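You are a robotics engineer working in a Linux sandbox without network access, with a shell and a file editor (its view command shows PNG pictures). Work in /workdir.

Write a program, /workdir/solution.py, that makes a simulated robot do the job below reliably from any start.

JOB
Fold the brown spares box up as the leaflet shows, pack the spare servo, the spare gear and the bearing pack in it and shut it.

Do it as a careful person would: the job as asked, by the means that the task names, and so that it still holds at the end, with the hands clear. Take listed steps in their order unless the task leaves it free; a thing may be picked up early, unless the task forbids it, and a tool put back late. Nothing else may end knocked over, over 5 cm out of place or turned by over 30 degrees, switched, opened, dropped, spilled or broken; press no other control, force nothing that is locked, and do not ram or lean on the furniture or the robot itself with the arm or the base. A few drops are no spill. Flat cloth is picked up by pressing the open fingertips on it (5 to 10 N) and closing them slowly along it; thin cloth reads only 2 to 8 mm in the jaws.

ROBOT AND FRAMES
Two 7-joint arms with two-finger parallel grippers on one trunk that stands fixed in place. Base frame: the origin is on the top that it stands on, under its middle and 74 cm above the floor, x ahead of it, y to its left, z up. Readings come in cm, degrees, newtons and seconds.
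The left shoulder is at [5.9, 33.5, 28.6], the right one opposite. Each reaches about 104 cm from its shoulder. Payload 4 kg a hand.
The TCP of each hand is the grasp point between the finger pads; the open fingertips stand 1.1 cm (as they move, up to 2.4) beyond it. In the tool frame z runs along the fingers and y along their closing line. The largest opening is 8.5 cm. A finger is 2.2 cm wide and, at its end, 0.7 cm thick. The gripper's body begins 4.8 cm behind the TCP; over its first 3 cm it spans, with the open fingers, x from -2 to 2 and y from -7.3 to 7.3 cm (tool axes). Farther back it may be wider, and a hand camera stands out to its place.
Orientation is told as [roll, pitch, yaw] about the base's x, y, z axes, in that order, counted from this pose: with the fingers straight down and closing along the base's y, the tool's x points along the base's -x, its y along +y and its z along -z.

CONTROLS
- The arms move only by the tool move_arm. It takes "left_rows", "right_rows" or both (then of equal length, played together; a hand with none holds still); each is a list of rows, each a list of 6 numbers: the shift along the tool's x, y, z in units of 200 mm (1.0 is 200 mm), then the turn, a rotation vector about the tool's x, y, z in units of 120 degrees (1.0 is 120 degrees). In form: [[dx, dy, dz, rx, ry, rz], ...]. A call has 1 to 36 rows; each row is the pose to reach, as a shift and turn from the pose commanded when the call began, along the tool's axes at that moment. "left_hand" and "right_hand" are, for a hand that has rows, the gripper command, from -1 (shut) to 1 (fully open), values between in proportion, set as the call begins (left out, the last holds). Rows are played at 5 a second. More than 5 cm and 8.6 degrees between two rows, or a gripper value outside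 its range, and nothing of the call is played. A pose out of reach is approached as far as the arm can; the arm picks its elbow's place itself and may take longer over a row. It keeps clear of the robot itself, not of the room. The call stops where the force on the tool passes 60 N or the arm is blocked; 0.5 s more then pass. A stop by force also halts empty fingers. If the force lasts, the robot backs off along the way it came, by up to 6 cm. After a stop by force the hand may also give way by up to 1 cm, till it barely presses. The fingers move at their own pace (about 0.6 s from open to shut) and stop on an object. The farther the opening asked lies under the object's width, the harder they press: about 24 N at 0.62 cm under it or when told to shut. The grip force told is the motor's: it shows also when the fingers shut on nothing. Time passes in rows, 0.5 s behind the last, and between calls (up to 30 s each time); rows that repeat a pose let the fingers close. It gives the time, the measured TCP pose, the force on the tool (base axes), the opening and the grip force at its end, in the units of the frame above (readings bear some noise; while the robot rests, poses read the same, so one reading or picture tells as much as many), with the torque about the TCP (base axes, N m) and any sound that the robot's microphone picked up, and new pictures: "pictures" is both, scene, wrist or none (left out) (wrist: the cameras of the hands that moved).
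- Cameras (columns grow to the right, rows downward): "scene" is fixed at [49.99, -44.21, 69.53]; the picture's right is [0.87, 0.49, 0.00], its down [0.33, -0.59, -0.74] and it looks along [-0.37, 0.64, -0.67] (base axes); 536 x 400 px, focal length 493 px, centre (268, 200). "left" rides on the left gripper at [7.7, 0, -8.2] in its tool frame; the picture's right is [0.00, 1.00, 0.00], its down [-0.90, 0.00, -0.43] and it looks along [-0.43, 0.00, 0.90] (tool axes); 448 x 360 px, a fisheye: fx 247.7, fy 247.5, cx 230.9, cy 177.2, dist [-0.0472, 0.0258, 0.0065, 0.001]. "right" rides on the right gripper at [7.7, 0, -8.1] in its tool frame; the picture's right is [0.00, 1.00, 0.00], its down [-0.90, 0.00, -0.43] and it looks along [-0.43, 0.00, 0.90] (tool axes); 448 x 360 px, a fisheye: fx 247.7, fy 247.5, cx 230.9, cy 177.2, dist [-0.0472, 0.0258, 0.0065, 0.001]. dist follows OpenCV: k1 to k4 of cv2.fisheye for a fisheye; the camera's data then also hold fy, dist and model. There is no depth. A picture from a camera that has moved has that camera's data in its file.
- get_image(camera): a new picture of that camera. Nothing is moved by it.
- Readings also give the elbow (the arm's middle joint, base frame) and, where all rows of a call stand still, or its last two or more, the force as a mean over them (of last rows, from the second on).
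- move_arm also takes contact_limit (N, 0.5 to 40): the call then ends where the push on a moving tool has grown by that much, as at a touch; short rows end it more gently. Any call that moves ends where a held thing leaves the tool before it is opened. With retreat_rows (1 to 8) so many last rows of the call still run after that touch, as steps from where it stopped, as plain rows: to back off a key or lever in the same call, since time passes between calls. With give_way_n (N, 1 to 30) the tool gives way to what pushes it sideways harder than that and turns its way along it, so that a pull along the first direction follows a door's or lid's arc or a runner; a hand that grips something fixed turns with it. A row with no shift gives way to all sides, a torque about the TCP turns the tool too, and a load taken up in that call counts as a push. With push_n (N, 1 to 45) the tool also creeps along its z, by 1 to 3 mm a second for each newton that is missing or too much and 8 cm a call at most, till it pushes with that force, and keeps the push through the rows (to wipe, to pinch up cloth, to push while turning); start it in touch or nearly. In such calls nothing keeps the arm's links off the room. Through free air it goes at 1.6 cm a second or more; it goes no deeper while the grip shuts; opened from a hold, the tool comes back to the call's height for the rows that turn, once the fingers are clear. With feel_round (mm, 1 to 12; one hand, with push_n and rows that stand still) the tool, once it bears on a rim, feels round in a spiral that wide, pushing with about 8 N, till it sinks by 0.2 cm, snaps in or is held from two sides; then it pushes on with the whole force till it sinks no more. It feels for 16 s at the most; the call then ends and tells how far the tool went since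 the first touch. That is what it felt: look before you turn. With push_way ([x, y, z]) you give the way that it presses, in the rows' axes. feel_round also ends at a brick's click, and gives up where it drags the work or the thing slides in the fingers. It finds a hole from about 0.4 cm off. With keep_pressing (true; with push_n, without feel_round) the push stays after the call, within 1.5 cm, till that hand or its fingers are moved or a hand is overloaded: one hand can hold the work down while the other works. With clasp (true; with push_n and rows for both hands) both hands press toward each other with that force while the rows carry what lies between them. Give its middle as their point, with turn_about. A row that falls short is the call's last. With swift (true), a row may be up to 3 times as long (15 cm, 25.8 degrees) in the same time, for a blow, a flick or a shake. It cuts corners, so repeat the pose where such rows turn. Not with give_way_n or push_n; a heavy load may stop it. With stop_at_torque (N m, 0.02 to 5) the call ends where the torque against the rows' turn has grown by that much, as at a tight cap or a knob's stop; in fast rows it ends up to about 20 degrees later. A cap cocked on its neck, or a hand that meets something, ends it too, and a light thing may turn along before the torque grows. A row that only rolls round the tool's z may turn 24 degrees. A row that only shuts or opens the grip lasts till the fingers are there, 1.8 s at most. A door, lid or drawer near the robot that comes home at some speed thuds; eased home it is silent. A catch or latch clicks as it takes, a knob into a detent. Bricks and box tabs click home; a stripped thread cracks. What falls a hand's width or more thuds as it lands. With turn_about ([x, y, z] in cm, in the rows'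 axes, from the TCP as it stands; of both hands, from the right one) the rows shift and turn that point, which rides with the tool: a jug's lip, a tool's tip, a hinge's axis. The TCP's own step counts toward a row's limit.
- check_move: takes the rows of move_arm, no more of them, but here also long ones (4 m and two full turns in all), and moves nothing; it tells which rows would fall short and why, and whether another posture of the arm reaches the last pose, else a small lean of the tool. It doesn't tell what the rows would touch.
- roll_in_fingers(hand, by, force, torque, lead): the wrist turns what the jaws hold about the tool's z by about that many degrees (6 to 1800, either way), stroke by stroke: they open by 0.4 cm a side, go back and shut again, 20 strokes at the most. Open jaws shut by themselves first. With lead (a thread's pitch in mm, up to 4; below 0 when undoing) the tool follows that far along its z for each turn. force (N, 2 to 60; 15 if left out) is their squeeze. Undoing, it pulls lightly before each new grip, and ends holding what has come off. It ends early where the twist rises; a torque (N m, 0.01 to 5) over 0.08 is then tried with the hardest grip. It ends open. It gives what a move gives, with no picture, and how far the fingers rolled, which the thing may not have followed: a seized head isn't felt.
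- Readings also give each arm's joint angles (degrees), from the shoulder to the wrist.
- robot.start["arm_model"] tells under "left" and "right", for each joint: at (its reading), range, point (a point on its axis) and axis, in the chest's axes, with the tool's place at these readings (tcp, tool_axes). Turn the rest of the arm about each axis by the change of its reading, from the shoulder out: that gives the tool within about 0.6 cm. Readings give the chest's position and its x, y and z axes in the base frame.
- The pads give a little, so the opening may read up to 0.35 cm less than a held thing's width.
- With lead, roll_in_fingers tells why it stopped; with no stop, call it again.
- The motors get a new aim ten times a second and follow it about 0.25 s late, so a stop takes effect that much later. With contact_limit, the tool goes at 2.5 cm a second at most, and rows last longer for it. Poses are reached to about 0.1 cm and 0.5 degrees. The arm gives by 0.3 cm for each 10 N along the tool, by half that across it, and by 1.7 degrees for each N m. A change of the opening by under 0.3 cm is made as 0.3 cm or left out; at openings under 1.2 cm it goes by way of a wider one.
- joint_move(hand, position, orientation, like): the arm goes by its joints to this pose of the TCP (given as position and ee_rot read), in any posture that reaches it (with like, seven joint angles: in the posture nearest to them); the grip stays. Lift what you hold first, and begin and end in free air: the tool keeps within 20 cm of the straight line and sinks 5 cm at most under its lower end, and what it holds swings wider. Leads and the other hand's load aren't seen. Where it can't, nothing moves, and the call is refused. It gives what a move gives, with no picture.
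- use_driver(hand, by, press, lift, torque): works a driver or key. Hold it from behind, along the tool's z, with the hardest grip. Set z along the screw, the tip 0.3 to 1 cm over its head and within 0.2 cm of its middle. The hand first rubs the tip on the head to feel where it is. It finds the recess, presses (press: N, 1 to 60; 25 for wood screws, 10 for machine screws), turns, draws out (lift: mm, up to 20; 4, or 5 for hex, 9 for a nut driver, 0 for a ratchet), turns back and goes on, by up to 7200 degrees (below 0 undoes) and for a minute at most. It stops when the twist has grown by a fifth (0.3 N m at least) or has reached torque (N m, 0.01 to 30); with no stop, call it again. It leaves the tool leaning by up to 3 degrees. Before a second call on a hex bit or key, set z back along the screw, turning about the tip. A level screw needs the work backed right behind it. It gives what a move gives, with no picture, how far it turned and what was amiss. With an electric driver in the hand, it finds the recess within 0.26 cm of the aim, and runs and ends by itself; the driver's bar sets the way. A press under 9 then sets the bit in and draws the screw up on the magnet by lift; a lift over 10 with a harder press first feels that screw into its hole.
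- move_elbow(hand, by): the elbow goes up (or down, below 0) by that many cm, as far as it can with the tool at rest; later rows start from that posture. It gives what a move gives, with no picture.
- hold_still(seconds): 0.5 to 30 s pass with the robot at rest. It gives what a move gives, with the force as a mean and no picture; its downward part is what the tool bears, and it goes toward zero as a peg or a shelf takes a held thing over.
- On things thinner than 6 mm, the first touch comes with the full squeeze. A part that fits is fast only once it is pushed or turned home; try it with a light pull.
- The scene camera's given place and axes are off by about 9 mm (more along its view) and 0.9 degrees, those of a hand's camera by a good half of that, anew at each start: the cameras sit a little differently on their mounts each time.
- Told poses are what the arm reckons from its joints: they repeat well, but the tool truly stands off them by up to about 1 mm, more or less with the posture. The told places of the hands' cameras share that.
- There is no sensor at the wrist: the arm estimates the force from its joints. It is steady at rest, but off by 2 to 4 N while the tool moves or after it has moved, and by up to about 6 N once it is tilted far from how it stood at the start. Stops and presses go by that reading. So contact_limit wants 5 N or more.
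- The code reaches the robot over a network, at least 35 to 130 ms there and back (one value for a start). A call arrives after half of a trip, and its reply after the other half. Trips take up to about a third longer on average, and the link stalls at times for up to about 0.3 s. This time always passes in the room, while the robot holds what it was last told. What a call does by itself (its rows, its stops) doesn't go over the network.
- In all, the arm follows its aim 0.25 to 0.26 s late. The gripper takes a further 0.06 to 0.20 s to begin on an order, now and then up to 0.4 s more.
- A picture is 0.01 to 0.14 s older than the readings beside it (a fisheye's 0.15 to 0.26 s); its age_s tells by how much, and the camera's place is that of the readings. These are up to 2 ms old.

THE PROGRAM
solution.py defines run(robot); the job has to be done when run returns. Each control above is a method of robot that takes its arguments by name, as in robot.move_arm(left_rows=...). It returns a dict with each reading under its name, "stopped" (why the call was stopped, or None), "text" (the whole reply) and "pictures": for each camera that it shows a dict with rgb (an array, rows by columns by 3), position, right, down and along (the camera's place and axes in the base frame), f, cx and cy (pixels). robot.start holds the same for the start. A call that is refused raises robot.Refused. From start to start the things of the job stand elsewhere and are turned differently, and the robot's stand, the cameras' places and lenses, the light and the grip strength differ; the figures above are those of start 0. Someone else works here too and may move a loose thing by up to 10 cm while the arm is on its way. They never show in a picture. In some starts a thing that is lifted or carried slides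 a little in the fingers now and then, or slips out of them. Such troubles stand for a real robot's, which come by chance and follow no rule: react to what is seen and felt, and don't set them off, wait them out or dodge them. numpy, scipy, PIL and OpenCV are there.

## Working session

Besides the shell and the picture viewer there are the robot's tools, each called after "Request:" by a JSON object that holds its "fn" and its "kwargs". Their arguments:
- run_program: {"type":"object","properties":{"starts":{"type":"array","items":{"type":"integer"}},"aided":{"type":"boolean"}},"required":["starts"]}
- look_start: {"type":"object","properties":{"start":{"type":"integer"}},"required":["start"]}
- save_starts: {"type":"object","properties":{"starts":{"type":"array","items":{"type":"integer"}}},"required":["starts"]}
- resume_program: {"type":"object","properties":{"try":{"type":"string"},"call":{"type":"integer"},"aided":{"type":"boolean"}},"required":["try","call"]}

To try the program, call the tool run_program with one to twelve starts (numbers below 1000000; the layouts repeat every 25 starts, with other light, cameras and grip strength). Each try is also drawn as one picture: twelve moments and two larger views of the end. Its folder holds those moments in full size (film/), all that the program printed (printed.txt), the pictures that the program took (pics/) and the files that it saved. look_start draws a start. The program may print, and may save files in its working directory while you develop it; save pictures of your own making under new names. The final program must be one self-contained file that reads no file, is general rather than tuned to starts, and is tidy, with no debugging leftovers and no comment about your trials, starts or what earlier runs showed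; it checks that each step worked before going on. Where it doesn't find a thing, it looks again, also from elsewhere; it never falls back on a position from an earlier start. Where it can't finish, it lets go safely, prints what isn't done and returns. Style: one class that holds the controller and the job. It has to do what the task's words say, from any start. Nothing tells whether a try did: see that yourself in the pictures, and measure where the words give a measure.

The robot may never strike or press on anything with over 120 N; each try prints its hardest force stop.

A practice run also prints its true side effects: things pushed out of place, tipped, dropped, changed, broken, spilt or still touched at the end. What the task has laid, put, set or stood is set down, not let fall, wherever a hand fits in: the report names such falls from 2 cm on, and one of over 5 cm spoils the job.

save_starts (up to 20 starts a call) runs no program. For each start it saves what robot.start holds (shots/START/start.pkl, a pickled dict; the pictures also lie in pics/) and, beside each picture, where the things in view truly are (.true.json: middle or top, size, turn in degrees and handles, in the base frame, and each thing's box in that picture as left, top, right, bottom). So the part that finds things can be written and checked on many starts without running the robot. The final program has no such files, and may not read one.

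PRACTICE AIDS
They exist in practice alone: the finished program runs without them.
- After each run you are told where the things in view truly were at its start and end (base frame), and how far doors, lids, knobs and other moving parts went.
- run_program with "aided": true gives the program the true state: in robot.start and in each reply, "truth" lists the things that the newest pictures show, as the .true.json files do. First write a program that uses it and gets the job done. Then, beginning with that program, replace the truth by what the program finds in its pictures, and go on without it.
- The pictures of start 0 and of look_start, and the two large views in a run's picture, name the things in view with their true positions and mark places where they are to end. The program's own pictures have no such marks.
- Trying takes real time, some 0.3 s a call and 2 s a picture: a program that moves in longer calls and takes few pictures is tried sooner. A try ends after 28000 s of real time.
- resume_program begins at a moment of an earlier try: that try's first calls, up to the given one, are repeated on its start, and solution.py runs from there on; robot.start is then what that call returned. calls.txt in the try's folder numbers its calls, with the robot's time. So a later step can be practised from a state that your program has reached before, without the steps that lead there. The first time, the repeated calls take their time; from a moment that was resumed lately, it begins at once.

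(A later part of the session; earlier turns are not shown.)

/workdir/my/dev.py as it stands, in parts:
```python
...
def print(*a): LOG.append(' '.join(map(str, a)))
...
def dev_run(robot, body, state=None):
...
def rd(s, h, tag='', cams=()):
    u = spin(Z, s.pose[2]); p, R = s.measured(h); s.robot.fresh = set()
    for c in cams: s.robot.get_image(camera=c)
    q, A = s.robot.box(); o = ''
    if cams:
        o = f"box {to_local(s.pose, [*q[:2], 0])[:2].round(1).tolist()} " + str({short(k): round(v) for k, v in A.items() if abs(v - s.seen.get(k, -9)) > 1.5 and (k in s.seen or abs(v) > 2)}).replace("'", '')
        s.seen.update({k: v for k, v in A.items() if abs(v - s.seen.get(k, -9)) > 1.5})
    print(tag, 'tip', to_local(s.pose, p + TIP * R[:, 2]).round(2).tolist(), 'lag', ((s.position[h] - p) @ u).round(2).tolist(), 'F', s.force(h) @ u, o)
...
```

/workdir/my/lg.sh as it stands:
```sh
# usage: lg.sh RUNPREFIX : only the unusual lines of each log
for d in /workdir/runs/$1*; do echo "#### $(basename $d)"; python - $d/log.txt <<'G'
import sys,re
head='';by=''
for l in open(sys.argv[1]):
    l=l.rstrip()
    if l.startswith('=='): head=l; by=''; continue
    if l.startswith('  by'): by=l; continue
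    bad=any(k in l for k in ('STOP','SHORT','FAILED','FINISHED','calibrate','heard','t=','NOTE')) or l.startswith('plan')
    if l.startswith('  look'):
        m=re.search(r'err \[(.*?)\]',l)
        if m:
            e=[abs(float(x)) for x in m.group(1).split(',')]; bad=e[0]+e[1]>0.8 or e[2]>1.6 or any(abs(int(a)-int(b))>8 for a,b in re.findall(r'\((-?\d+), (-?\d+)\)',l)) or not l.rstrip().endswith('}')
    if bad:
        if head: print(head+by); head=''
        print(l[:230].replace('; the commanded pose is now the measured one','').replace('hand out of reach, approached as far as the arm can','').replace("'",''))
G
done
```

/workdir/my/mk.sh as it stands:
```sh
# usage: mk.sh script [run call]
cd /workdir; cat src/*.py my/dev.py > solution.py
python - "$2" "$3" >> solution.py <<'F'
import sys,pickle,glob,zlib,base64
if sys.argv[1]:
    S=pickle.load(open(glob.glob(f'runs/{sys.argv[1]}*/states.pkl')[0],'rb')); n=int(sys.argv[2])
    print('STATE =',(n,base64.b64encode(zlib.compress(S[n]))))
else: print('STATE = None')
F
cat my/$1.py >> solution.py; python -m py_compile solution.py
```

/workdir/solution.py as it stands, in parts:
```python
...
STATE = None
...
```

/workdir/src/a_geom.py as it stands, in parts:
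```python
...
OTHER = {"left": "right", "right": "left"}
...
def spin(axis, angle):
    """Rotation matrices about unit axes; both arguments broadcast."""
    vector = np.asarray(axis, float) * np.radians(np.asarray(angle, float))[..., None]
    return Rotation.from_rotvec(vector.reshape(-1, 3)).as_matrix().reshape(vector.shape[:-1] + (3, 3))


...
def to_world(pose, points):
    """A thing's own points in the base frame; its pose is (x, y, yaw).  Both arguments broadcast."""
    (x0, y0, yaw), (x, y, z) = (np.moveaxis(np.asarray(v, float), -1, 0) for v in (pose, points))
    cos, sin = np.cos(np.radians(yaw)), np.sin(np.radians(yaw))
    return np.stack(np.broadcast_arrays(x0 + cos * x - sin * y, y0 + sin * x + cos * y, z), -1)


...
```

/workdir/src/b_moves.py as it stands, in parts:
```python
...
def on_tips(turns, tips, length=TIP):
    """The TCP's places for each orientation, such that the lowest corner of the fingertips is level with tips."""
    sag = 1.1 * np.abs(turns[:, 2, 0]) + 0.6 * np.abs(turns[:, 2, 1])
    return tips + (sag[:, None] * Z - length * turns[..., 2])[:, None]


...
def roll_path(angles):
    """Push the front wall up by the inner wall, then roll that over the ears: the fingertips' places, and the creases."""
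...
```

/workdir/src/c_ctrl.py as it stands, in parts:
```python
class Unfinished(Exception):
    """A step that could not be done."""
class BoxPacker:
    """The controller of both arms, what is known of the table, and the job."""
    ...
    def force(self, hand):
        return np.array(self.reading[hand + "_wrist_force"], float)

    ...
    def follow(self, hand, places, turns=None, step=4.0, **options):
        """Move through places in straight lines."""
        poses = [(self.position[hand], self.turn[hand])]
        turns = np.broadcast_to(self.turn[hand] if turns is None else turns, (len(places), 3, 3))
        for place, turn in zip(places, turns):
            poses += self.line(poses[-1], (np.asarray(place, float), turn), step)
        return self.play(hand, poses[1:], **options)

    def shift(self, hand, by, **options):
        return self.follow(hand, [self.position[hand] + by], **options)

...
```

Request:
{"fn": "run_program", "kwargs": {"starts": [0,1,14,4], "aided": true}}

```text
start 0: the program ran to its end; ended at 850 s after 505 calls; force stops 3, the hardest at 63 N; side effects: none; picture: runs/067_start0/film.png
truly, at the start (base frame, cm): brown spares box middle [15.9, 13.5, 0.2], turned 9.0 degrees; spare servo middle [16.8, -14.1, 1.0], turned -32.0 degrees; brown spares box inside top [15.9, 13.7, 0.3], turned 9.0 degrees; spare gear middle [4.2, -11.8, 1.0], turned -132.0 degrees; bearing pack middle [17.8, 60.9, 1.1], turned -113.0 degrees; brown spares box right front ear middle [29.4, 5.3, 0.2], turned to -0.0 degrees (shut 90.0, open 0.0); brown spares box right side middle [27.8, 15.4, 0.2], turned to 0.0 degrees (shut 90.0, open 0.0); brown spares box right back ear middle [26.3, 25.3, 0.2], turned to 0.0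 degrees (shut 90.0, open 0.0); brown spares box front wall middle [17.5, 3.6, 0.2], turned to -0.0 degrees (shut 90.0, open 0.0); brown spares box wall top middle [17.9, 0.9, 0.2], turned to -0.0 degrees (shut 90.0, open 0.0); brown spares box inner wall middle [18.3, -1.8, 0.2], turned to 0.0 degrees (shut 90.0, open 0.0); brown spares box right lid wing middle [23.7, 34.9, 0.2], turned to 0.0 degrees (shut 90.0, open 0.0); brown spares box lid flap middle [11.5, 41.9, 0.2], turned to 0.0 degrees (shut 90.0, open 0.0); brown spares box back wall middle [14.3, 23.5, 0.2], turned to -0.0 degrees (shut 90.0, open 0.0); brown spares box lid middle [12.9, 32.9, 0.2], turned to 0.0 degrees (shut 90.0, open 0.0)
truly, at the end (base frame, cm): brown spares box middle [22.2, -4.4, 0.2], turned -4.0 degrees; spare servo middle [-18.0, 58.0, 1.0], turned 117.0 degrees; brown spares box inside top [22.3, -4.3, 0.3], turned -4.0 degrees; bearing pack middle [17.8, 60.9, 1.1], turned -113.0 degrees; brown spares box wall top middle [21.4, -15.0, 4.3], turned to 39.0 degrees (shut 90.0, open 0.0); brown spares box inner wall middle [21.6, -12.7, 5.3], turned to 72.2 degrees (shut 90.0, open 0.0); brown spares box front wall middle [21.5, -13.5, 2.1], turned to 52.7 degrees (shut 90.0, open 0.0); brown spares box left back ear middle [15.6, 3.2, 2.8], turned to 94.7 degrees (shut 90.0, open 0.0); brown spares box right back ear middle [29.9, 2.4, 2.8], turned to 88.6 degrees (shut 90.0, open 0.0); brown spares box back wall middle [23.0, 5.6, 0.2], turned to 0.0 degrees (shut 90.0, open 0.0); brown spares box right front ear middle [28.6, -12.4, 2.8], turned to 88.2 degrees (shut 90.0, open 0.0); brown spares box right side middle [32.1, -5.2, 2.6], turned to 85.3 degrees (shut 90.0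, open 0.0); brown spares box left side middle [12.4, -3.7, 2.6], turned to 83.7 degrees (shut 90.0, open 0.0); brown spares box left front ear middle [14.7, -10.8, 2.9], turned to 98.0 degrees (shut 90.0, open 0.0); brown spares box lid middle [23.8, 15.1, 0.2], turned to -0.0 degrees (shut 90.0, open 0.0); brown spares box right lid wing middle [34.8, 14.6, 0.2], turned to 0.1 degrees (shut 90.0, open 0.0)
truly, parts that move: brown spares box right front ear turns from 90 (shut) to 0 (open) degrees: -0 at the start, -17.9 to 156.5 on the way, 88.2 at the end; brown spares box right side turns from 90 (shut) to 0 (open) degrees: 0 at the start, 0 to 142.4 on the way, 85.3 at the end; brown spares box right back ear turns from 90 (shut) to 0 (open) degrees: 0 at the start, -17.9 to 154.5 on the way, 88.6 at the end; brown spares box front wall turns from 90 (shut) to 0 (open) degrees: -0 at the start, -0 to 90.7 on the way, 52.7 at the end; brown spares box wall top turns from 90 (shut) to 0 (open) degrees: -0 at the start, -0 to 70.3 on the way, 39 at the end; brown spares box inner wall turns from 90 (shut) to 0 (open) degrees: 0 at the start, -1.5 to 124.7 on the way, 72.2 at the end; brown spares box right lid wing turns from 90 (shut) to 0 (open) degrees: 0 at the start, 0 to 0.1 on the way, 0.1 at the end; brown spares box lid flap turns from 90 (shut) to 0 (open) degrees: 0 at the start, 0 to 0 on the way, -0 at the end
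UNFINISHED Unfinished('the wall top did not stay folded') 505 ['do_steps:1840']

start 1: the program ran to its end; ended at 1242 s after 637 calls; force stops 0; side effects: none; picture: runs/067_start1/film.png
truly, at the start (base frame, cm): brown spares box middle [15.4, -15.1, 0.2], turned 167.0 degrees; spare servo middle [4.7, 15.0, 1.0], turned 163.0 degrees; brown spares box inside top [15.4, -15.2, 0.3], turned 167.0 degrees; spare gear middle [18.8, 12.7, 1.0], turned 46.0 degrees; bearing pack middle [18.5, -58.9, 1.1], turned -152.0 degrees; box leaflet middle [46.6, -17.8, 13.3], turned -85.0 degrees; brown spares box left front ear middle [29.4, -7.7, 0.2], turned to -0.0 degrees (shut 90.0, open 0.0); brown spares box inner wall middle [18.8, 0.1, 0.2], turned to 0.0 degrees (shut 90.0, open 0.0); brown spares box wall top middle [18.2, -2.6, 0.2], turned to -0.0 degrees (shut 90.0, open 0.0); brown spares box left side middle [27.2, -17.7, 0.2], turned to 0.0 degrees (shut 90.0, open 0.0); brown spares box front wall middle [17.6, -5.2, 0.2], turned to -0.0 degrees (shut 90.0, open 0.0); brown spares box left lid wing middle [21.8, -36.9, 0.2], turned to 0.0 degrees (shut 90.0, open 0.0); brown spares box left back ear middle [25.0, -27.5, 0.2], turned to 0.0 degrees (shut 90.0, open 0.0); brown spares box right front ear middle [5.9, -2.4, 0.2], turned to -0.0 degrees (shut 90.0, open 0.0); brown spares box back wall middle [13.2, -24.9, 0.2], turned to -0.0 degrees (shut 90.0, open 0.0)
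truly, at the end (base frame, cm): brown spares box inside top [36.8, 23.8, 0.3], turned 108.0 degrees; box leaflet middle [46.6, -17.8, 13.3], turned -85.0 degrees
truly, parts that move: brown spares box left front ear turns from 90 (shut) to 0 (open) degrees: -0 at the start, -10.3 to 159 on the way, 89.6 at the end; brown spares box inner wall turns from 90 (shut) to 0 (open) degrees: 0 at the start, -1.8 to 124 on the way, 94.6 at the end; brown spares box wall top turns from 90 (shut) to 0 (open) degrees: -0 at the start, -0 to 87.9 on the way, 85.2 at the end; brown spares box left side turns from 90 (shut) to 0 (open) degrees: 0 at the start, 0 to 139.5 on the way, 89.6 at the end; brown spares box front wall turns from 90 (shut) to 0 (open) degrees: -0 at the start, -0 to 91 on the way, 89.5 at the end; brown spares box left lid wing turns from 90 (shut) to 0 (open) degrees: 0 at the start, 0 to 158.5 on the way, 93.8 at the end; brown spares box left back ear turns from 90 (shut) to 0 (open) degrees: 0 at the start, -10.3 to 157.3 on the way, 89.4 at the end; brown spares box right front ear turns from 90 (shut) to 0 (open) degrees: -0 at the start, -6.3 to 154.2 on the way, 89.6 at the end
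FINISHED

start 14: the program ran to its end; ended at 1014 s after 643 calls; force stops 0; side effects: none; picture: runs/067_start14/film.png
truly, at the start (base frame, cm): brown spares box middle [26.5, 35.7, 0.2], turned 123.0 degrees; spare servo middle [47.8, 50.7, 1.0], turned 21.0 degrees; brown spares box inside top [26.4, 35.6, 0.3], turned 123.0 degrees; spare gear middle [25.0, 57.5, 1.0], turned -45.0 degrees; bearing pack middle [3.2, -9.8, 1.1], turned 153.0 degrees; box leaflet middle [31.5, 2.3, 13.3], turned -155.0 degrees; brown spares box inner wall middle [39.6, 44.1, 0.2], turned to 0.0 degrees (shut 90.0, open 0.0); brown spares box wall top middle [37.3, 42.6, 0.2], turned to -0.0 degrees (shut 90.0, open 0.0); brown spares box front wall middle [35.0, 41.1, 0.2], turned to -0.0 degrees (shut 90.0, open 0.0); brown spares box right front ear middle [28.7, 51.4, 0.2], turned to -0.0 degrees (shut 90.0, open 0.0); brown spares box left side middle [33.0, 25.6, 0.2], turned to 0.0 degrees (shut 90.0, open 0.0); brown spares box left front ear middle [41.7, 31.1, 0.2], turned to -0.0 degrees (shut 90.0, open 0.0); brown spares box left back ear middle [24.6, 20.2, 0.2], turned to 0.0 degrees (shut 90.0, open 0.0); brown spares box right side middle [20.0, 45.9, 0.2], turned to 0.0 degrees (shut 90.0, open 0.0); brown spares box left lid wing middle [15.7, 15.7, 0.2], turned to 0.0 degrees (shut 90.0, open 0.0); brown spares box back wall middle [18.1, 30.3, 0.2], turned to -0.0 degrees (shut 90.0, open 0.0)
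truly, at the end (base frame, cm): brown spares box middle [30.5, 28.6, 0.2], turned -58.0 degrees; spare servo middle [57.9, 61.9, 1.0], turned -1.0 degrees; brown spares box inside top [30.7, 28.7, 0.3], turned -58.0 degrees; spare gear middle [46.1, 74.0, 1.0], turned -44.0 degrees; brown spares box lid middle [47.2, 39.0, 0.2], turned to 0.0 degrees (shut 90.0, open 0.0); brown spares box back wall middle [39.1, 34.0, 0.2], turned to -0.0 degrees (shut 90.0, open 0.0); brown spares box lid flap middle [54.9, 43.9, 0.2], turned to 0.1 degrees (shut 90.0, open 0.0); brown spares box right back ear middle [40.5, 26.3, 2.8], turned to 92.3 degrees (shut 90.0, open 0.0); brown spares box left back ear middle [32.8, 38.7, 2.9], turned to 90.0 degrees (shut 90.0, open 0.0); brown spares box right lid wing middle [53.3, 29.8, 0.2], turned to 0.5 degrees (shut 90.0, open 0.0); brown spares box left lid wing middle [41.6, 48.5, 0.2], turned to 0.4 degrees (shut 90.0, open 0.0); brown spares box right side middle [35.8, 20.2, 2.6], turned to 84.5 degrees (shut 90.0, open 0.0); brown spares box left side middle [25.2, 37.1, 2.5], turned to 81.4 degrees (shut 90.0, open 0.0); brown spares box inner wall middle [23.5, 24.2, 5.3], turned to 71.8 degrees (shut 90.0, open 0.0); brown spares box right front ear middle [27.9, 18.8, 2.8], turned to 87.6 degrees (shut 90.0, open 0.0); brown spares box left front ear middle [20.6, 30.8, 3.0], turned to 90.9 degrees (shut 90.0, open 0.0)
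truly, parts that move: brown spares box inner wall turns from 90 (shut) to 0 (open) degrees: 0 at the start, 0 to 124.2 on the way, 71.8 at the end; brown spares box wall top turns from 90 (shut) to 0 (open) degrees: -0 at the start, -0.3 to 73.2 on the way, 38.9 at the end; brown spares box front wall turns from 90 (shut) to 0 (open) degrees: -0 at the start, -0.1 to 91.6 on the way, 52.3 at the end; brown spares box right front ear turns from 90 (shut) to 0 (open) degrees: -0 at the start, -14.5 to 156.4 on the way, 87.6 at the end; brown spares box left side turns from 90 (shut) to 0 (open) degrees: 0 at the start, 0 to 137.3 on the way, 81.4 at the end; brown spares box left front ear turns from 90 (shut) to 0 (open) degrees: -0 at the start, -6.3 to 160.5 on the way, 90.9 at the end; brown spares box left back ear turns from 90 (shut) to 0 (open) degrees: 0 at the start, -6.3 to 152.7 on the way, 90 at the end; brown spares box right side turns from 90 (shut) to 0 (open) degrees: 0 at the start, 0 to 141.5 on the way, 84.5 at the end
UNFINISHED Unfinished('the lid flap did not stay folded') 643 ['do_steps:1840']

start 4: the program ran to its end; ended at 1120 s after 605 calls; force stops 0; side effects: none; picture: runs/067_start4/film.png
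truly, at the start (base frame, cm): brown spares box middle [24.6, -30.2, 0.2], turned -15.0 degrees; spare servo middle [23.5, -64.4, 1.0], turned 106.0 degrees; brown spares box inside top [24.6, -30.0, 0.3], turned -15.0 degrees; spare gear middle [-0.6, -61.9, 1.0], turned 177.0 degrees; bearing pack middle [29.8, 9.6, 1.1], turned -143.0 degrees; brown spares box right front ear middle [33.7, -43.1, 0.2], turned to -0.0 degrees (shut 90.0, open 0.0); brown spares box lid flap middle [31.9, -2.4, 0.2], turned to 0.0 degrees (shut 90.0, open 0.0); brown spares box right lid wing middle [40.3, -13.7, 0.2], turned to 0.0 degrees (shut 90.0, open 0.0); brown spares box right side middle [36.3, -33.2, 0.2], turned to 0.0 degrees (shut 90.0, open 0.0); brown spares box lid middle [29.6, -11.2, 0.2], turned to -0.0 degrees (shut 90.0, open 0.0); brown spares box right back ear middle [38.8, -23.5, 0.2], turned to 0.0 degrees (shut 90.0, open 0.0); brown spares box back wall middle [27.2, -20.4, 0.2], turned to -0.0 degrees (shut 90.0, open 0.0); brown spares box left lid wing middle [19.0, -8.1, 0.2], turned to 0.0 degrees (shut 90.0, open 0.0); brown spares box wall top middle [21.4, -42.6, 0.2], turned to -0.0 degrees (shut 90.0, open 0.0); brown spares box inner wall middle [20.7, -45.2, 0.2], turned to -0.0 degrees (shut 90.0, open 0.0); brown spares box front wall middle [22.1, -39.9, 0.2], turned to -0.0 degrees (shut 90.0, open 0.0)
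truly, at the end (base frame, cm): brown spares box middle [25.1, -18.5, 0.2], turned -13.0 degrees
truly, parts that move: brown spares box right front ear turns from 90 (shut) to 0 (open) degrees: -0 at the start, -13.6 to 162.8 on the way, 89.6 at the end; brown spares box lid flap turns from 90 (shut) to 0 (open) degrees: 0 at the start, 0 to 100.7 on the way, 84.2 at the end; brown spares box right lid wing turns from 90 (shut) to 0 (open) degrees: 0 at the start, 0 to 159.9 on the way, 94.9 at the end; brown spares box right side turns from 90 (shut) to 0 (open) degrees: 0 at the start, 0 to 141 on the way, 89.7 at the end; brown spares box lid turns from 90 (shut) to 0 (open) degrees: -0 at the start, -0.4 to 94.9 on the way, 94.9 at the end; brown spares box right back ear turns from 90 (shut) to 0 (open) degrees: 0 at the start, -13.6 to 159.2 on the way, 89.4 at the end; brown spares box back wall turns from 90 (shut) to 0 (open) degrees: -0 at the start, -0.2 to 90.6 on the way, 87.5 at the end; brown spares box left lid wing turns from 90 (shut) to 0 (open) degrees: 0 at the start, 0 to 158.3 on the way, 94 at the end
FINISHED
```

```bash
cd /workdir; sh my/lg.sh 067
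```

```text
#### 067_start0
plan [16. 14.  9.] 27s  | [22. 15.  9.] rs:3 ls:3 rfe:2 | [ 19. -13. -51.] lbe:1 rbe:5 lfe:4 | [ 19. -10. -66.] iw:5 fw:5 wt:4 | [ 22. -10.  -6.] rlw:2 lf:7 llw:3 bw:4 | [ 22. -19.  -6.] lid:8
== 345 wall top t=606  by left x -0.0 -1.0 -0.0 z 0.2 -0.0 -1.0 hold 0.0 5.9 3.0 z -0.0 -0.6 -0.8
    396 STOP stopped in row 3 (left hand): the arm was blocked
  look 416 [ 19.1 -10.4 -65. ] err [-0.03, 0.19, 0.69]  {rfe: (90, 88), rs: (90, 85), fw: (51, 51), wt: (28, 39), iw: (92, 72), lfe: (90, 88), ls: (90, 84)}
  FAILED wall top
== 416 wall top t=708  by left x -0.0 -1.0 -0.0 z 0.2 -0.0 -1.0 hold 0.0 5.9 3.0 z -0.0 -0.6 -0.8
    431 STOP stopped in row 35 (left hand): the force on the tool passed its limit at 63 N (the readings are from after the stop); the commanded pose is now the me
  look 440 [ 19.1 -10.4 -65. ] err [0.04, 0.21, 0.42]  {rfe: (90, 87), rs: (90, 85), fw: (53, 52), wt: (17, 39), iw: (92, 72), lfe: (90, 98), ls: (90, 84)}
  FAILED wall top
== 440 wall top t=744
plan [ 19. -10. -65.] 7s  | [22. -4. -5.] wt:16 rlw:2 lf:7 llw:4 bw:5 | [ 22. -19.  -5.] lid:9
    472 STOP stopped in row 31 (right hand): the force on the tool passed its limit at 63 N (the readings are from after the stop); the commanded pose is now the m
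  look 481 [22.2 -4.4 -4. ] err [-0.02, -0.17, -0.48]  {rfe: (90, 89), rs: (90, 85), fw: (56, 53), wt: (57, 39), iw: (47, 71), lfe: (90, 98), ls: (90, 84)}
  FAILED wall top
== 481 wall top t=816  by right x -0.0 -1.0 0.0 z -0.4 0.0 -0.9 hold 0.0 5.3 3.0 z -0.0 -0.3 -0.9
    496 STOP stopped in row 28 (right hand): the force on the tool passed its limit at 63 N (the readings are from after the stop); the commanded pose is now the m
  look 505 [22.2 -4.4 -4. ] err [-0.01, -0.19, -0.46]  {rfe: (90, 88), rs: (90, 85), fw: (56, 53), wt: (55, 39), iw: (49, 72), lfe: (90, 98), ls: (90, 84)}
  FAILED wall top
UNFINISHED Unfinished(the wall top did not stay folded) 505 [do_steps:1840]
t=850 calls=505 real=445
#### 067_start1
plan [ 15. -15. 167.] 31s  | [ 12. -11. 167.] ls:7 | [ 33.  24. 137.] rs:9 lfe:1 lbe:6 rfe:3 rbe:7 iw:2 fw:6 wt:6 rlw:1 | [ 36.  24. 107.] llw:4 lf:4 bw:4 lid:7
== 317 wall top t=613  by left x -0.0 -1.0 -0.0 z 0.2 -0.0 -1.0 hold 1.0 5.5 2.9 z -0.4 -0.4 -0.8
    354 heard: click, click
  look 369 [ 33.8  24.7 139. ] err [-0.08, -0.18, 0.18]  {lfe: (90, 90), iw: (90, 91), wt: (98, 88), ls: (90, 89), fw: (89, 89), rfe: (90, 90), rs: (90, 89)}
== 369 right lid wing t=700  by right x 1.0 -0.0 -0.0 z -0.0 -0.2 -1.0 hold -3.6 17.4 2.9 z 0.2 0.2 -0.9
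  look 394 [ 33.8  24.7 139. ] err [-0.07, -0.16, 0.24]  {wt: (98, 88), rlw: (4, 0)}
  FAILED right lid wing
== 394 right lid wing t=757  by right x 1.0 -0.0 -0.0 z -0.0 -0.2 -1.0 hold -3.6 17.4 2.9 z 0.2 0.2 -0.9
  look 419 [ 33.8  24.7 139. ] err [-0.06, -0.17, 0.34]  {wt: (98, 88), rlw: (5, 1)}
  FAILED right lid wing
== 419 right lid wing t=805  by right x 1.0 -0.0 -0.0 z -0.0 -0.2 -1.0 hold -5.1 20.4 2.9 z 0.2 0.2 -0.9
  look 446 [ 33.9  24.6 139. ] err [-0.11, -0.09, 0.33]  {wt: (98, 88), rlw: (90, 94)}
== 446 left lid wing t=855  by right x 1.0 -0.0 0.0 z 0.0 0.0 -1.0 hold 3.0 16.6 3.0 z 0.0 0.6 -0.8
  look 489 [ 36.4  23.8 107. ] err [-0.08, -0.13, 0.75]  {wt: (98, 88), llw: (100, 95)}
== 489 lid flap t=925  by right x 0.0 1.0 0.0 z 0.0 0.0 -1.0 hold 3.0 16.6 3.0 z 0.0 0.6 -0.8
  look 514 [ 36.4  23.8 107. ] err [0.04, -0.18, 0.35]  {wt: (98, 87), lf: (55, 52)}
== 514 back wall t=958  by right x -0.0 -1.0 0.0 z 0.0 0.0 -1.0 hold 1.0 -1.0 2.9 z -0.4 0.4 -0.8
  look 539 [ 36.4  23.8 107. ] err [0.02, 0.04, 0.83]  {wt: (98, 87), bw: (32, 37), lid: (6, 0)}
== 602 lid t=1144
  look 610 [ 36.4  23.8 107. ] err [0.38, 0.1, 0.47]  {wt: (98, 87), lid: (6, 0)}
  look 633 [ 36.9  23.9 108. ] err [0.1, 0.0, 0.37]  {wt: (98, 85), llw: (100, 94), lbe: (90, 89), bw: (87, 88), rbe: (90, 89), lf: (112, 84), lid: (89, 95)}
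FINISHED
t=1242 calls=637 real=595
#### 067_start14
plan [ 27.  36. 122.] 9s  | [ 33.  36. 122.] rs:7 ls:4 lfe:4 lbe:6 rfe:4 | [ 30.  27. -58.] rbe:7 iw:5 fw:6 wt:7 lf:3 rlw:7 llw:6 bw:4 lid:4
== 227 right back ear t=409
plan [ 33.  37. 122.] 3s  | [ 30.  28. -58.] rbe:5 iw:4 fw:5 wt:6 lf:3 rlw:6 llw:6 bw:4 lid:4
== 337 wall top t=588  by right x -0.0 -1.0 0.0 z -0.2 0.0 -1.0 hold 0.0 5.9 3.0 z -0.0 -0.6 -0.8
  look 410 [ 30.   26.7 -53. ] err [0.04, 0.09, -1.0]  {iw: (79, 71), wt: (33, 40), fw: (48, 50), rfe: (90, 88), ls: (90, 81), lfe: (90, 88), rs: (90, 84)}
  FAILED wall top
== 410 wall top t=689  by right x -0.0 -1.0 0.0 z -0.2 0.0 -1.0 hold 0.0 5.9 3.0 z -0.0 -0.6 -0.8
    445 STOP stopped in row 2 (right hand): the arm was blocked
    466 STOP stopped in row 2 (right hand): the arm was blocked
  FAILED wall top
== 486 wall top t=784
plan [ 30.  27. -58.] 5s  | [ 29.  27. -58.] wt:10 lf:3 rlw:7 llw:6 bw:4 lid:4
    505 STOP stopped in row 2 (right hand): the arm was blocked
    525 STOP stopped in row 2 (right hand): the arm was blocked
  look 545 [ 29.9  27.2 -58. ] err [0.07, 0.19, 0.35]  {iw: (36, 72), wt: (76, 39), fw: (46, 53), rfe: (90, 88), ls: (90, 82), lfe: (90, 91), rs: (90, 85)}
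== 545 lid flap t=876  by left x 0.0 1.0 0.0 z 0.0 0.0 -1.0 hold -0.0 15.1 2.6 z 0.0 0.6 -0.8
  look 570 [ 30.   27.6 -58. ] err [0.09, -0.04, 0.23]  {iw: (36, 72), ls: (90, 82), lf: (-3, 0)}
  FAILED lid flap
== 570 lid flap t=916  by left x 0.0 1.0 0.0 z 0.2 -0.0 -1.0 hold 3.0 17.2 2.7 z 0.0 0.3 -0.9
  look 594 [ 30.2  28.  -58. ] err [0.06, 0.02, -0.0]  {iw: (36, 72), ls: (90, 82), lf: (-2, 0)}
  FAILED lid flap
== 594 lid flap t=948  by left x 0.0 1.0 0.0 z 0.0 0.0 -1.0 hold -0.0 15.1 2.6 z 0.0 0.6 -0.8
  look 619 [ 30.4  28.3 -58. ] err [0.04, 0.02, -0.01]  {iw: (36, 72), ls: (90, 82), lf: (-2, 0)}
  FAILED lid flap
== 619 lid flap t=982  by left x 0.0 1.0 0.0 z 0.2 -0.0 -1.0 hold 0.6 15.9 2.8 z -0.2 0.2 -0.9
  look 643 [ 30.5  28.6 -58. ] err [0.09, -0.05, 0.19]  {iw: (36, 72), ls: (90, 81), lf: (-4, 0)}
  FAILED lid flap
UNFINISHED Unfinished(the lid flap did not stay folded) 643 [do_steps:1840]
t=1014 calls=643 real=509
#### 067_start4
plan [ 25. -30. -15.] 31s  | [ 29.   1. -15.] rs:3 ls:5 rfe:1 rbe:5 lbe:4 lfe:8 iw:5 fw:4 wt:5 | [ 25. -18. -15.] rlw:1 lf:4 llw:3 bw:4 lid:7
== 325 wall top t=579  by right x -0.0 -1.0 0.0 z -0.2 0.0 -1.0 hold 0.0 5.9 3.0 z -0.0 -0.6 -0.8
    360 heard: click, click
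== 570 lid t=1027  by left x 0.0 0.9 -0.5 z -0.0 -0.5 -0.9 hold 1.1 -4.8 6.9 z -0.5 0.4 -0.8
  look 601 [ 25.1 -18.5 -13. ] err [-0.03, -0.0, -0.15]  {lf: (110, 84), lid: (89, 95), rbe: (90, 89), bw: (88, 88), llw: (101, 94), wt: (100, 90), lbe: (90, 89)}
FINISHED
t=1120 calls=605 real=575
```

```bash
cd /workdir; cat my/x1.py | head -50; cat > my/x3.py <<'F'
USE_TRUTH = False
C=('left','right')
def latch(self, hand):
    frame = spin(Z, self.pose[2]); o=OTHER[hand]
    turn, inward = (frame.T @ self.turn[hand])[None], frame @ Y
    places = to_world(self.pose, on_tips(turn, roll_path(self.angles)[0])[0])
    self.follow(hand, places[:6], step=1.0); rd(self,hand,'up',C); rd(self,o,'   hold')
    self.clicked = False
    for p in places[6:]:
        self.follow(hand,[p],step=0.15); rd(self,hand,'roll',C)
    rd(self,o,'   hold')
    for _ in range(12):
        if self.force(hand) @ inward > 31 or self.shift(hand, -0.3 * inward, step=0.15): break
        rd(self,hand,'sq',C)
    rd(self,o,'   hold')
    for _ in range(10):
        home = self.clicked
        if np.linalg.norm(self.force(hand)) > 52.0 or self.shift(hand, -0.22 * Z, step=0.11) or home: break
        rd(self,hand,'rub',C)
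    rd(self,o,'   hold'); raise Unfinished('x')
BoxPacker.latch_inner_wall=latch
def run(robot): dev_run(robot, BoxPacker.do_steps, STATE)
F
sh my/mk.sh x3 067_start14 337
```

```text
def body(b):
    h = 'right'; u = spin(Z, b.pose[2]); C = ('scene', h)
    b.resync(h); b.resync('left'); R = u @ tool_turn(-90)
    W = [(-3.0, 5.5), (-2.8, 4.4), (-3.0, 3.3), (-3.6, 2.4), (-4.5, 1.8), (-5.2, 1.6), (-5.8, 1.6), (-7.5, 1.6)]
    P = [to_world(b.pose, [0, y, z - 0.12 + TIP]) for y, z in W]
    st = b.follow(h, P, R, step=0.15); rd(b, h, 'roll', C)
    for i in range(9):
        b.shift(h, u @ [0, 0, -0.25], step=0.1); rd(b, h, i, C)
        if np.linalg.norm(b.force(h)) > 50: break
def run(robot): dev_run(robot, body, STATE)
```

Request:
{"fn": "resume_program", "kwargs": {"try": "067_start14", "call": 337, "aided": true}}

```text
start 14: the program ran to its end; ended at 661 s after 106 calls; force stops 0; side effects: spares box is still touched; spares box inner is still touched; spares box roll is still touched; picture: runs/068_start14/film.png
truly, at the start (base frame, cm): brown spares box middle [26.5, 35.7, 0.2], turned 123.0 degrees; spare servo middle [47.8, 50.7, 1.0], turned 21.0 degrees; brown spares box inside top [26.4, 35.6, 0.3], turned 123.0 degrees; spare gear middle [25.0, 57.5, 1.0], turned -45.0 degrees; bearing pack middle [3.2, -9.8, 1.1], turned 153.0 degrees; box leaflet middle [31.5, 2.3, 13.3], turned -155.0 degrees; brown spares box inner wall middle [39.6, 44.1, 0.2], turned to 0.0 degrees (shut 90.0, open 0.0); brown spares box wall top middle [37.3, 42.6, 0.2], turned to -0.0 degrees (shut 90.0, open 0.0); brown spares box front wall middle [35.0, 41.1, 0.2], turned to -0.0 degrees (shut 90.0, open 0.0); brown spares box right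 front ear middle [28.7, 51.4, 0.2], turned to -0.0 degrees (shut 90.0, open 0.0); brown spares box left side middle [33.0, 25.6, 0.2], turned to 0.0 degrees (shut 90.0, open 0.0); brown spares box left front ear middle [41.7, 31.1, 0.2], turned to -0.0 degrees (shut 90.0, open 0.0); brown spares box left back ear middle [24.6, 20.2, 0.2], turned to 0.0 degrees (shut 90.0, open 0.0); brown spares box right side middle [20.0, 45.9, 0.2], turned to 0.0 degrees (shut 90.0, open 0.0); brown spares box left lid wing middle [15.7, 15.7, 0.2], turned to 0.0 degrees (shut 90.0, open 0.0); brown spares box back wall middle [18.1, 30.3, 0.2], turned to -0.0 degrees (shut 90.0, open 0.0)
truly, at the end (base frame, cm): brown spares box middle [29.1, 26.6, 0.1], turned -57.0 degrees; spare servo middle [57.9, 61.9, 1.0], turned -1.0 degrees; brown spares box inside top [29.3, 26.7, 0.3], turned -57.0 degrees; brown spares box inner wall middle [23.2, 22.8, 2.7], turned to 102.9 degrees (shut 90.0, open 0.0); brown spares box wall top middle [22.9, 22.6, 5.0], turned to 76.5 degrees (shut 90.0, open 0.0); brown spares box front wall middle [22.7, 22.5, 2.6], turned to 89.6 degrees (shut 90.0, open 0.0); brown spares box back wall middle [37.6, 32.0, 0.2], turned to 0.4 degrees (shut 90.0, open 0.0); brown spares box right back ear middle [39.0, 24.5, 2.6], turned to 92.6 degrees (shut 90.0, open 0.0); brown spares box left back ear middle [31.5, 36.4, 2.6], turned to 90.3 degrees (shut 90.0, open 0.0); brown spares box right side middle [34.4, 18.4, 2.6], turned to 88.6 degrees (shut 90.0, open 0.0); brown spares box left side middle [23.9, 34.8, 2.6], turned to 88.6 degrees (shut 90.0, open 0.0); brown spares box lid middle [45.7, 37.1, 0.2], turned to -0.4 degrees (shut 90.0, open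 0.0); brown spares box right lid wing middle [51.9, 28.0, 0.2], turned to 0.0 degrees (shut 90.0, open 0.0); brown spares box left lid wing middle [40.0, 46.6, 0.2], turned to 0.1 degrees (shut 90.0, open 0.0); box leaflet middle [31.5, 2.3, 13.3], turned -155.0 degrees; brown spares box lid flap middle [53.3, 42.0, 0.2], turned to -0.0 degrees (shut 90.0, open 0.0)
truly, parts that move: brown spares box inner wall turns from 90 (shut) to 0 (open) degrees: 0 at the start, 0 to 124.8 on the way, 102.9 at the end; brown spares box wall top turns from 90 (shut) to 0 (open) degrees: -0 at the start, -0.3 to 76.5 on the way, 76.5 at the end; brown spares box front wall turns from 90 (shut) to 0 (open) degrees: -0 at the start, -0.1 to 91.6 on the way, 89.6 at the end; brown spares box right front ear turns from 90 (shut) to 0 (open) degrees: -0 at the start, -14.5 to 156.4 on the way, 89.6 at the end; brown spares box left side turns from 90 (shut) to 0 (open) degrees: 0 at the start, 0 to 137.3 on the way, 88.6 at the end; brown spares box left front ear turns from 90 (shut) to 0 (open) degrees: -0 at the start, -6.3 to 160.5 on the way, 89.6 at the end; brown spares box left back ear turns from 90 (shut) to 0 (open) degrees: 0 at the start, -6.3 to 152.7 on the way, 90.3 at the end; brown spares box right side turns from 90 (shut) to 0 (open) degrees: 0 at the start, 0 to 141.5 on the way, 88.6 at the end
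UNFINISHED Unfinished('x') 106 ['fold_next:1808', 'latch:2006']
```

```bash
cd /workdir; cat runs/068*/log.txt | cut -c1-200; grep -A3 "== 337" runs/067_start14/log.txt | cut -c1-200;  grep -B3 "== 337" runs/067_start14/log.txt | cut -c1-200
```

```text
== 337 wall top t=588
  by right x -0.0 -1.0 0.0 z -0.2 0.0 -1.0 hold 0.0 5.9 3.0 z -0.0 -0.6 -0.8
up tip [-0.01, -6.93, 8.18] lag [-0.0, 0.05, 0.02] F [ 0.8 -1.8 -1.7] box [-0.0, -0.1] {iw: 44, wt: 5, rbe: 93, lbe: 90, fw: 86, rs: 79, rfe: 93, ls: 77, lfe: 96}
   hold tip [0.01, 4.46, 0.78] lag [-0.01, -0.01, 0.0] F [-1.5  1.4 43.9] 
roll tip [-0.06, -5.04, 6.93] lag [0.05, 0.03, -0.01] F [-0.9 -1.1  0. ] box [-0.0, -0.1] {iw: 63, wt: 8, fw: 92, rfe: 97}
roll tip [-0.1, -3.05, 5.73] lag [0.09, 0.05, -0.21] F [ 2.  -1.8  1.2] box [-0.0, -0.1] {iw: 79, wt: 10}
roll tip [-0.15, -2.9, 5.29] lag [0.13, 0.09, -0.86] F [ 4.9 -6.4 12.6] box [-0.0, -0.1] {iw: 83, wt: 12, ls: 79}
roll tip [-0.19, -2.93, 4.69] lag [0.17, -0.07, -1.36] F [ 4.  -5.8 18.8] box [-0.0, -0.1] {iw: 94, rs: 81, ls: 81}
roll tip [-0.08, -3.2, 3.02] lag [0.06, -0.38, -0.59] F [-0.9  4.7  6.7] box [-0.0, -0.1] {iw: 113, wt: 16, rs: 84, rfe: 90, ls: 84, lfe: 90}
roll tip [-0.08, -3.72, 2.43] lag [0.05, -0.74, -0.6] F [-1.1  9.1  7.1] box [-0.0, -0.1] {iw: 117, wt: 24, fw: 90}
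roll tip [-0.05, -4.18, 2.01] lag [0.02, -0.97, -0.38] F [-4.  12.7  0.9] box [-0.0, -0.1] {iw: 119, wt: 31, rs: 86, ls: 86}
roll tip [0.07, -5.05, 1.63] lag [-0.09, -0.81, 0.0] F [-1.6 12.  -0.1] box [0.0, -0.2] {iw: 125, wt: 39}
   hold tip [0.04, 4.45, 0.78] lag [-0.04, -0.0, 0.0] F [-0.7  1.1 44.1] 
sq tip [0.13, -5.43, 1.55] lag [-0.14, -0.73, 0.07] F [-0.8 11.7 -0.6] box [0.0, -0.2] {wt: 45}
sq tip [0.11, -5.69, 1.49] lag [-0.12, -0.77, 0.13] F [-1.8 12.4  0.4] box [0.0, -0.2] {wt: 50, rs: 88, ls: 88}
sq tip [0.14, -5.83, 1.43] lag [-0.15, -0.93, 0.19] F [-1.6 15.3  0.2] box [0.0, -0.2] {iw: 123, wt: 53}
sq tip [0.21, -5.92, 1.53] lag [-0.23, -1.14, 0.09] F [-2.6 16.8 -0.3] box [0.1, -0.2] {}
sq tip [0.25, -6.0, 1.55] lag [-0.26, -1.36, 0.07] F [-2.4 18.9 -0.8] box [0.1, -0.3] {}
sq tip [0.29, -6.13, 1.64] lag [-0.3, -1.52, -0.01] F [-1.  22.1 -1.1] box [0.1, -0.5] {}
sq tip [0.3, -6.35, 1.68] lag [-0.32, -1.59, -0.05] F [-1.9 22.8 -0.8] box [0.2, -0.6] {wt: 56}
sq tip [0.36, -6.5, 1.67] lag [-0.37, -1.75, -0.04] F [-3.1 25.7 -0.8] box [0.2, -0.7] {}
sq tip [0.39, -6.67, 1.69] lag [-0.41, -1.87, -0.06] F [-2.  27.  -0.4] box [0.2, -0.9] {}
sq tip [0.42, -6.81, 1.69] lag [-0.43, -2.03, -0.06] F [-3.5 29.4 -0.1] box [0.3, -1.0] {}
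sq tip [0.45, -6.97, 1.69] lag [-0.47, -2.17, -0.06] F [-2.8 30.9 -0.3] box [0.2, -1.2] {}
sq tip [0.45, -7.19, 1.7] lag [-0.47, -2.24, -0.07] F [-0.9 32.1  0.7] box [0.2, -1.5] {}
   hold tip [0.17, 3.2, 0.82] lag [-0.17, 1.19, 0.01] F [  3.4 -16.8  41.7] 
rub tip [0.45, -7.24, 1.69] lag [-0.46, -2.19, -0.28] F [-0.8 30.1  0.7] box [0.2, -1.5] {}
rub tip [0.46, -7.29, 1.69] lag [-0.48, -2.14, -0.5] F [ 1.2 29.1  1.8] box [0.2, -1.5] {iw: 121}
rub tip [0.46, -7.3, 1.69] lag [-0.47, -2.14, -0.72] F [ 2.5 27.8  6.1] box [0.2, -1.5] {wt: 57}
rub tip [0.44, -7.31, 1.68] lag [-0.46, -2.13, -0.93] F [ 3.  26.7 10.2] box [0.2, -1.5] {}
rub tip [0.44, -7.31, 1.67] lag [-0.46, -2.13, -1.14] F [ 4.5 25.5 13.8] box [0.2, -1.5] {iw: 119, wt: 59}
rub tip [0.43, -7.32, 1.65] lag [-0.46, -2.12, -1.34] F [ 5.3 24.9 16.8] box [0.2, -1.5] {wt: 61}
rub tip [0.41, -7.31, 1.63] lag [-0.44, -2.13, -1.54] F [ 5.4 23.5 20.3] box [0.2, -1.5] {iw: 116, wt: 63}
rub tip [0.41, -7.32, 1.6] lag [-0.43, -2.13, -1.73] F [ 6.4 22.8 23.7] box [0.2, -1.5] {iw: 113, wt: 66}
rub tip [0.4, -7.32, 1.55] lag [-0.42, -2.13, -1.9] F [ 7.5 21.8 27.1] box [0.2, -1.5] {iw: 110, wt: 69}
rub tip [0.41, -7.29, 1.51] lag [-0.43, -2.16, -2.08] F [ 8.  21.1 29.8] box [0.2, -1.5] {iw: 103, wt: 76}
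   hold tip [0.12, 3.12, 0.81] lag [-0.13, 1.26, 0.02] F [  3.8 -16.   43.2] 
UNFINISHED Unfinished('x') 106 ['fold_next:1808', 'latch:2006']
t=661 calls=106 real=66
== 337 wall top t=588
  by right x -0.0 -1.0 0.0 z -0.2 0.0 -1.0 hold 0.0 5.9 3.0 z -0.0 -0.6 -0.8
  look 410 [ 30.   26.7 -53. ] err [0.04, 0.09, -1.0]  {'iw': (79, 71), 'wt': (33, 40), 'fw': (48, 50), 'rfe': (90, 88), 'ls': (90, 81), 'lfe': (90, 88), 'rs': (90, 84)} 
  FAILED wall top
== 310 front wall t=543
  by right x -1.0 0.0 0.2 z -0.2 0.0 -1.0 hold 0.0 5.4 2.6 z -0.0 -0.6 -0.8
  look 337 [ 30.2  27.5 -58. ] err [0.02, -0.05, -0.37]  {'iw': (40, 33), 'fw': (47, 50)} 
== 337 wall top t=588
```

```bash
cd /workdir; cat > my/x3.py <<'F'
USE_TRUTH = False
C=('right',)
def latch(self, hand):
    frame = spin(Z, self.pose[2]); o=OTHER[hand]
    turn, inward = (frame.T @ self.turn[hand])[None], frame @ Y
    places = to_world(self.pose, on_tips(turn, roll_path(self.angles)[0])[0])
    self.follow(hand, places[:6], step=1.0)
    self.clicked = False
    self.follow(hand,places[6:],step=0.15)
    for _ in range(12):
        if self.force(hand) @ inward > 31 or self.shift(hand, -0.3 * inward, step=0.15): break
    rd(self,hand,'sq',C)
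    print('n', self.robot.n)
    self.shift(hand,-1.8*Z,step=0.11)
    for _ in range(12):
        home = self.clicked
        if np.linalg.norm(self.force(hand)) > 55.0 or self.shift(hand, -0.22 * Z, step=0.11): break
        rd(self,hand,'rub',C)
    rd(self,o,'   hold'); raise Unfinished('x')
BoxPacker.latch_inner_wall=latch
def run(robot): dev_run(robot, BoxPacker.do_steps, STATE)
F
sh my/mk.sh x3 067_start14 337
```

```text
(no output)
```

Request:
{"fn": "resume_program", "kwargs": {"try": "067_start14", "call": 337, "aided": true}}

```text
start 14: the program ran to its end; ended at 656 s after 50 calls; force stops 0; side effects: spares box is still touched; spares box roll is still touched; spares box inner is still touched; picture: runs/069_start14/film.png
truly, at the start (base frame, cm): brown spares box middle [26.5, 35.7, 0.2], turned 123.0 degrees; spare servo middle [47.8, 50.7, 1.0], turned 21.0 degrees; brown spares box inside top [26.4, 35.6, 0.3], turned 123.0 degrees; spare gear middle [25.0, 57.5, 1.0], turned -45.0 degrees; bearing pack middle [3.2, -9.8, 1.1], turned 153.0 degrees; box leaflet middle [31.5, 2.3, 13.3], turned -155.0 degrees; brown spares box inner wall middle [39.6, 44.1, 0.2], turned to 0.0 degrees (shut 90.0, open 0.0); brown spares box wall top middle [37.3, 42.6, 0.2], turned to -0.0 degrees (shut 90.0, open 0.0); brown spares box front wall middle [35.0, 41.1, 0.2], turned to -0.0 degrees (shut 90.0, open 0.0); brown spares box right front ear middle [28.7, 51.4, 0.2], turned to -0.0 degrees (shut 90.0, open 0.0); brown spares box left side middle [33.0, 25.6, 0.2], turned to 0.0 degrees (shut 90.0, open 0.0); brown spares box left front ear middle [41.7, 31.1, 0.2], turned to -0.0 degrees (shut 90.0, open 0.0);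 brown spares box left back ear middle [24.6, 20.2, 0.2], turned to 0.0 degrees (shut 90.0, open 0.0); brown spares box right side middle [20.0, 45.9, 0.2], turned to 0.0 degrees (shut 90.0, open 0.0); brown spares box left lid wing middle [15.7, 15.7, 0.2], turned to 0.0 degrees (shut 90.0, open 0.0); brown spares box back wall middle [18.1, 30.3, 0.2], turned to -0.0 degrees (shut 90.0, open 0.0)
truly, at the end (base frame, cm): brown spares box middle [29.4, 26.7, 0.1], turned -57.0 degrees; spare servo middle [57.9, 61.9, 1.0], turned -1.0 degrees; brown spares box inside top [29.5, 26.8, 0.3], turned -57.0 degrees; brown spares box inner wall middle [23.5, 22.9, 2.5], turned to 85.6 degrees (shut 90.0, open 0.0); brown spares box wall top middle [23.2, 22.8, 4.9], turned to 94.9 degrees (shut 90.0, open 0.0); brown spares box front wall middle [22.9, 22.6, 2.6], turned to 89.5 degrees (shut 90.0, open 0.0); brown spares box back wall middle [37.9, 32.1, 0.2], turned to 0.3 degrees (shut 90.0, open 0.0); brown spares box right front ear middle [26.8, 17.1, 2.6], turned to 89.6 degrees (shut 90.0, open 0.0); brown spares box right back ear middle [39.2, 24.7, 2.5], turned to 92.6 degrees (shut 90.0, open 0.0); brown spares box left back ear middle [31.8, 36.5, 2.5], turned to 90.3 degrees (shut 90.0, open 0.0); brown spares box left front ear middle [19.6, 28.5, 2.6], turned to 89.6 degrees (shut 90.0, open 0.0); brown spares box right side middle [34.6, 18.6, 2.6], turned to 89.8 degrees (shut 90.0, open 0.0); brown spares box left side middle [24.2, 34.9, 2.6], turned to 89.8 degrees (shut 90.0, open 0.0); brown spares box lid middle [45.9, 37.3, 0.2], turned to -0.3 degrees (shut 90.0, open 0.0); brown spares box right lid wing middle [52.1, 28.1, 0.2], turned to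 0.0 degrees (shut 90.0, open 0.0); brown spares box left lid wing middle [40.3, 46.7, 0.2], turned to 0.1 degrees (shut 90.0, open 0.0)
truly, parts that move: brown spares box inner wall turns from 90 (shut) to 0 (open) degrees: 0 at the start, 0 to 124.3 on the way, 85.6 at the end; brown spares box wall top turns from 90 (shut) to 0 (open) degrees: -0 at the start, -0 to 94.9 on the way, 94.9 at the end; brown spares box front wall turns from 90 (shut) to 0 (open) degrees: -0 at the start, -0 to 91.6 on the way, 89.5 at the end; brown spares box right front ear turns from 90 (shut) to 0 (open) degrees: -0 at the start, -0 to 97 on the way, 89.6 at the end; brown spares box left side turns from 90 (shut) to 0 (open) degrees: 0 at the start, 0 to 89.8 on the way, 89.8 at the end; brown spares box left front ear turns from 90 (shut) to 0 (open) degrees: -0 at the start, -0 to 96.2 on the way, 89.6 at the end; brown spares box left back ear turns from 90 (shut) to 0 (open) degrees: 0 at the start, 0 to 90.3 on the way, 90.3 at the end; brown spares box right side turns from 90 (shut) to 0 (open) degrees: 0 at the start, 0 to 89.8 on the way, 89.8 at the end
UNFINISHED Unfinished('x') 50 ['fold_next:1808', 'latch:2005']
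```

```bash
cd /workdir; cat runs/069*/log.txt | cut -c1-200
```

```text
== 337 wall top t=588
  by right x -0.0 -1.0 0.0 z -0.2 0.0 -1.0 hold 0.0 5.9 3.0 z -0.0 -0.6 -0.8
sq tip [0.55, -6.93, 1.69] lag [-0.56, -2.2, -0.06] F [-3.7 32.  -2.2] box [0.3, -1.1] {iw: 122, wt: 56, rbe: 93, lbe: 90, fw: 90, rs: 88, rfe: 90, ls: 88, lfe: 90}
n 29
rub tip [0.5, -6.98, 1.6] lag [-0.52, -2.17, -1.99] F [ 5.  22.3 24.1] box [0.2, -1.2] {iw: 114, wt: 65}
rub tip [0.51, -6.99, 1.51] lag [-0.53, -2.16, -2.12] F [ 5.5 21.6 27.2] box [0.2, -1.2] {iw: 107, wt: 72}
rub tip [0.5, -7.0, 1.43] lag [-0.52, -2.15, -2.26] F [ 6.3 22.1 28.5] box [0.2, -1.2] {iw: 100, wt: 80}
    37 heard: click, click
rub tip [0.49, -6.99, 1.4] lag [-0.51, -2.16, -2.45] F [ 7.9 20.7 33. ] box [0.2, -1.2] {}
rub tip [0.48, -6.99, 1.38] lag [-0.5, -2.16, -2.65] F [ 8.8 19.8 36.7] box [0.2, -1.2] {iw: 97, wt: 83}
rub tip [0.44, -6.98, 1.34] lag [-0.46, -2.17, -2.83] F [ 9.8 19.  39.5] box [0.2, -1.2] {iw: 93, wt: 86}
rub tip [0.43, -6.97, 1.29] lag [-0.45, -2.19, -3.0] F [ 9.1 20.1 41. ] box [0.2, -1.2] {iw: 89, wt: 90}
rub tip [0.44, -6.97, 1.28] lag [-0.46, -2.19, -3.21] F [10.1 19.  44.2] box [0.2, -1.2] {}
rub tip [0.43, -6.96, 1.25] lag [-0.45, -2.19, -3.4] F [10.9 18.3 47.6] box [0.2, -1.2] {iw: 87, wt: 94, rs: 90, ls: 90}
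rub tip [0.41, -6.94, 1.23] lag [-0.43, -2.21, -3.6] F [12.2 17.2 51.3] box [0.2, -1.2] {}
   hold tip [0.18, 3.46, 0.8] lag [-0.16, 1.01, 0.02] F [  2.  -13.6  45. ] 
UNFINISHED Unfinished('x') 50 ['fold_next:1808', 'latch:2005']
t=656 calls=50 real=37
```

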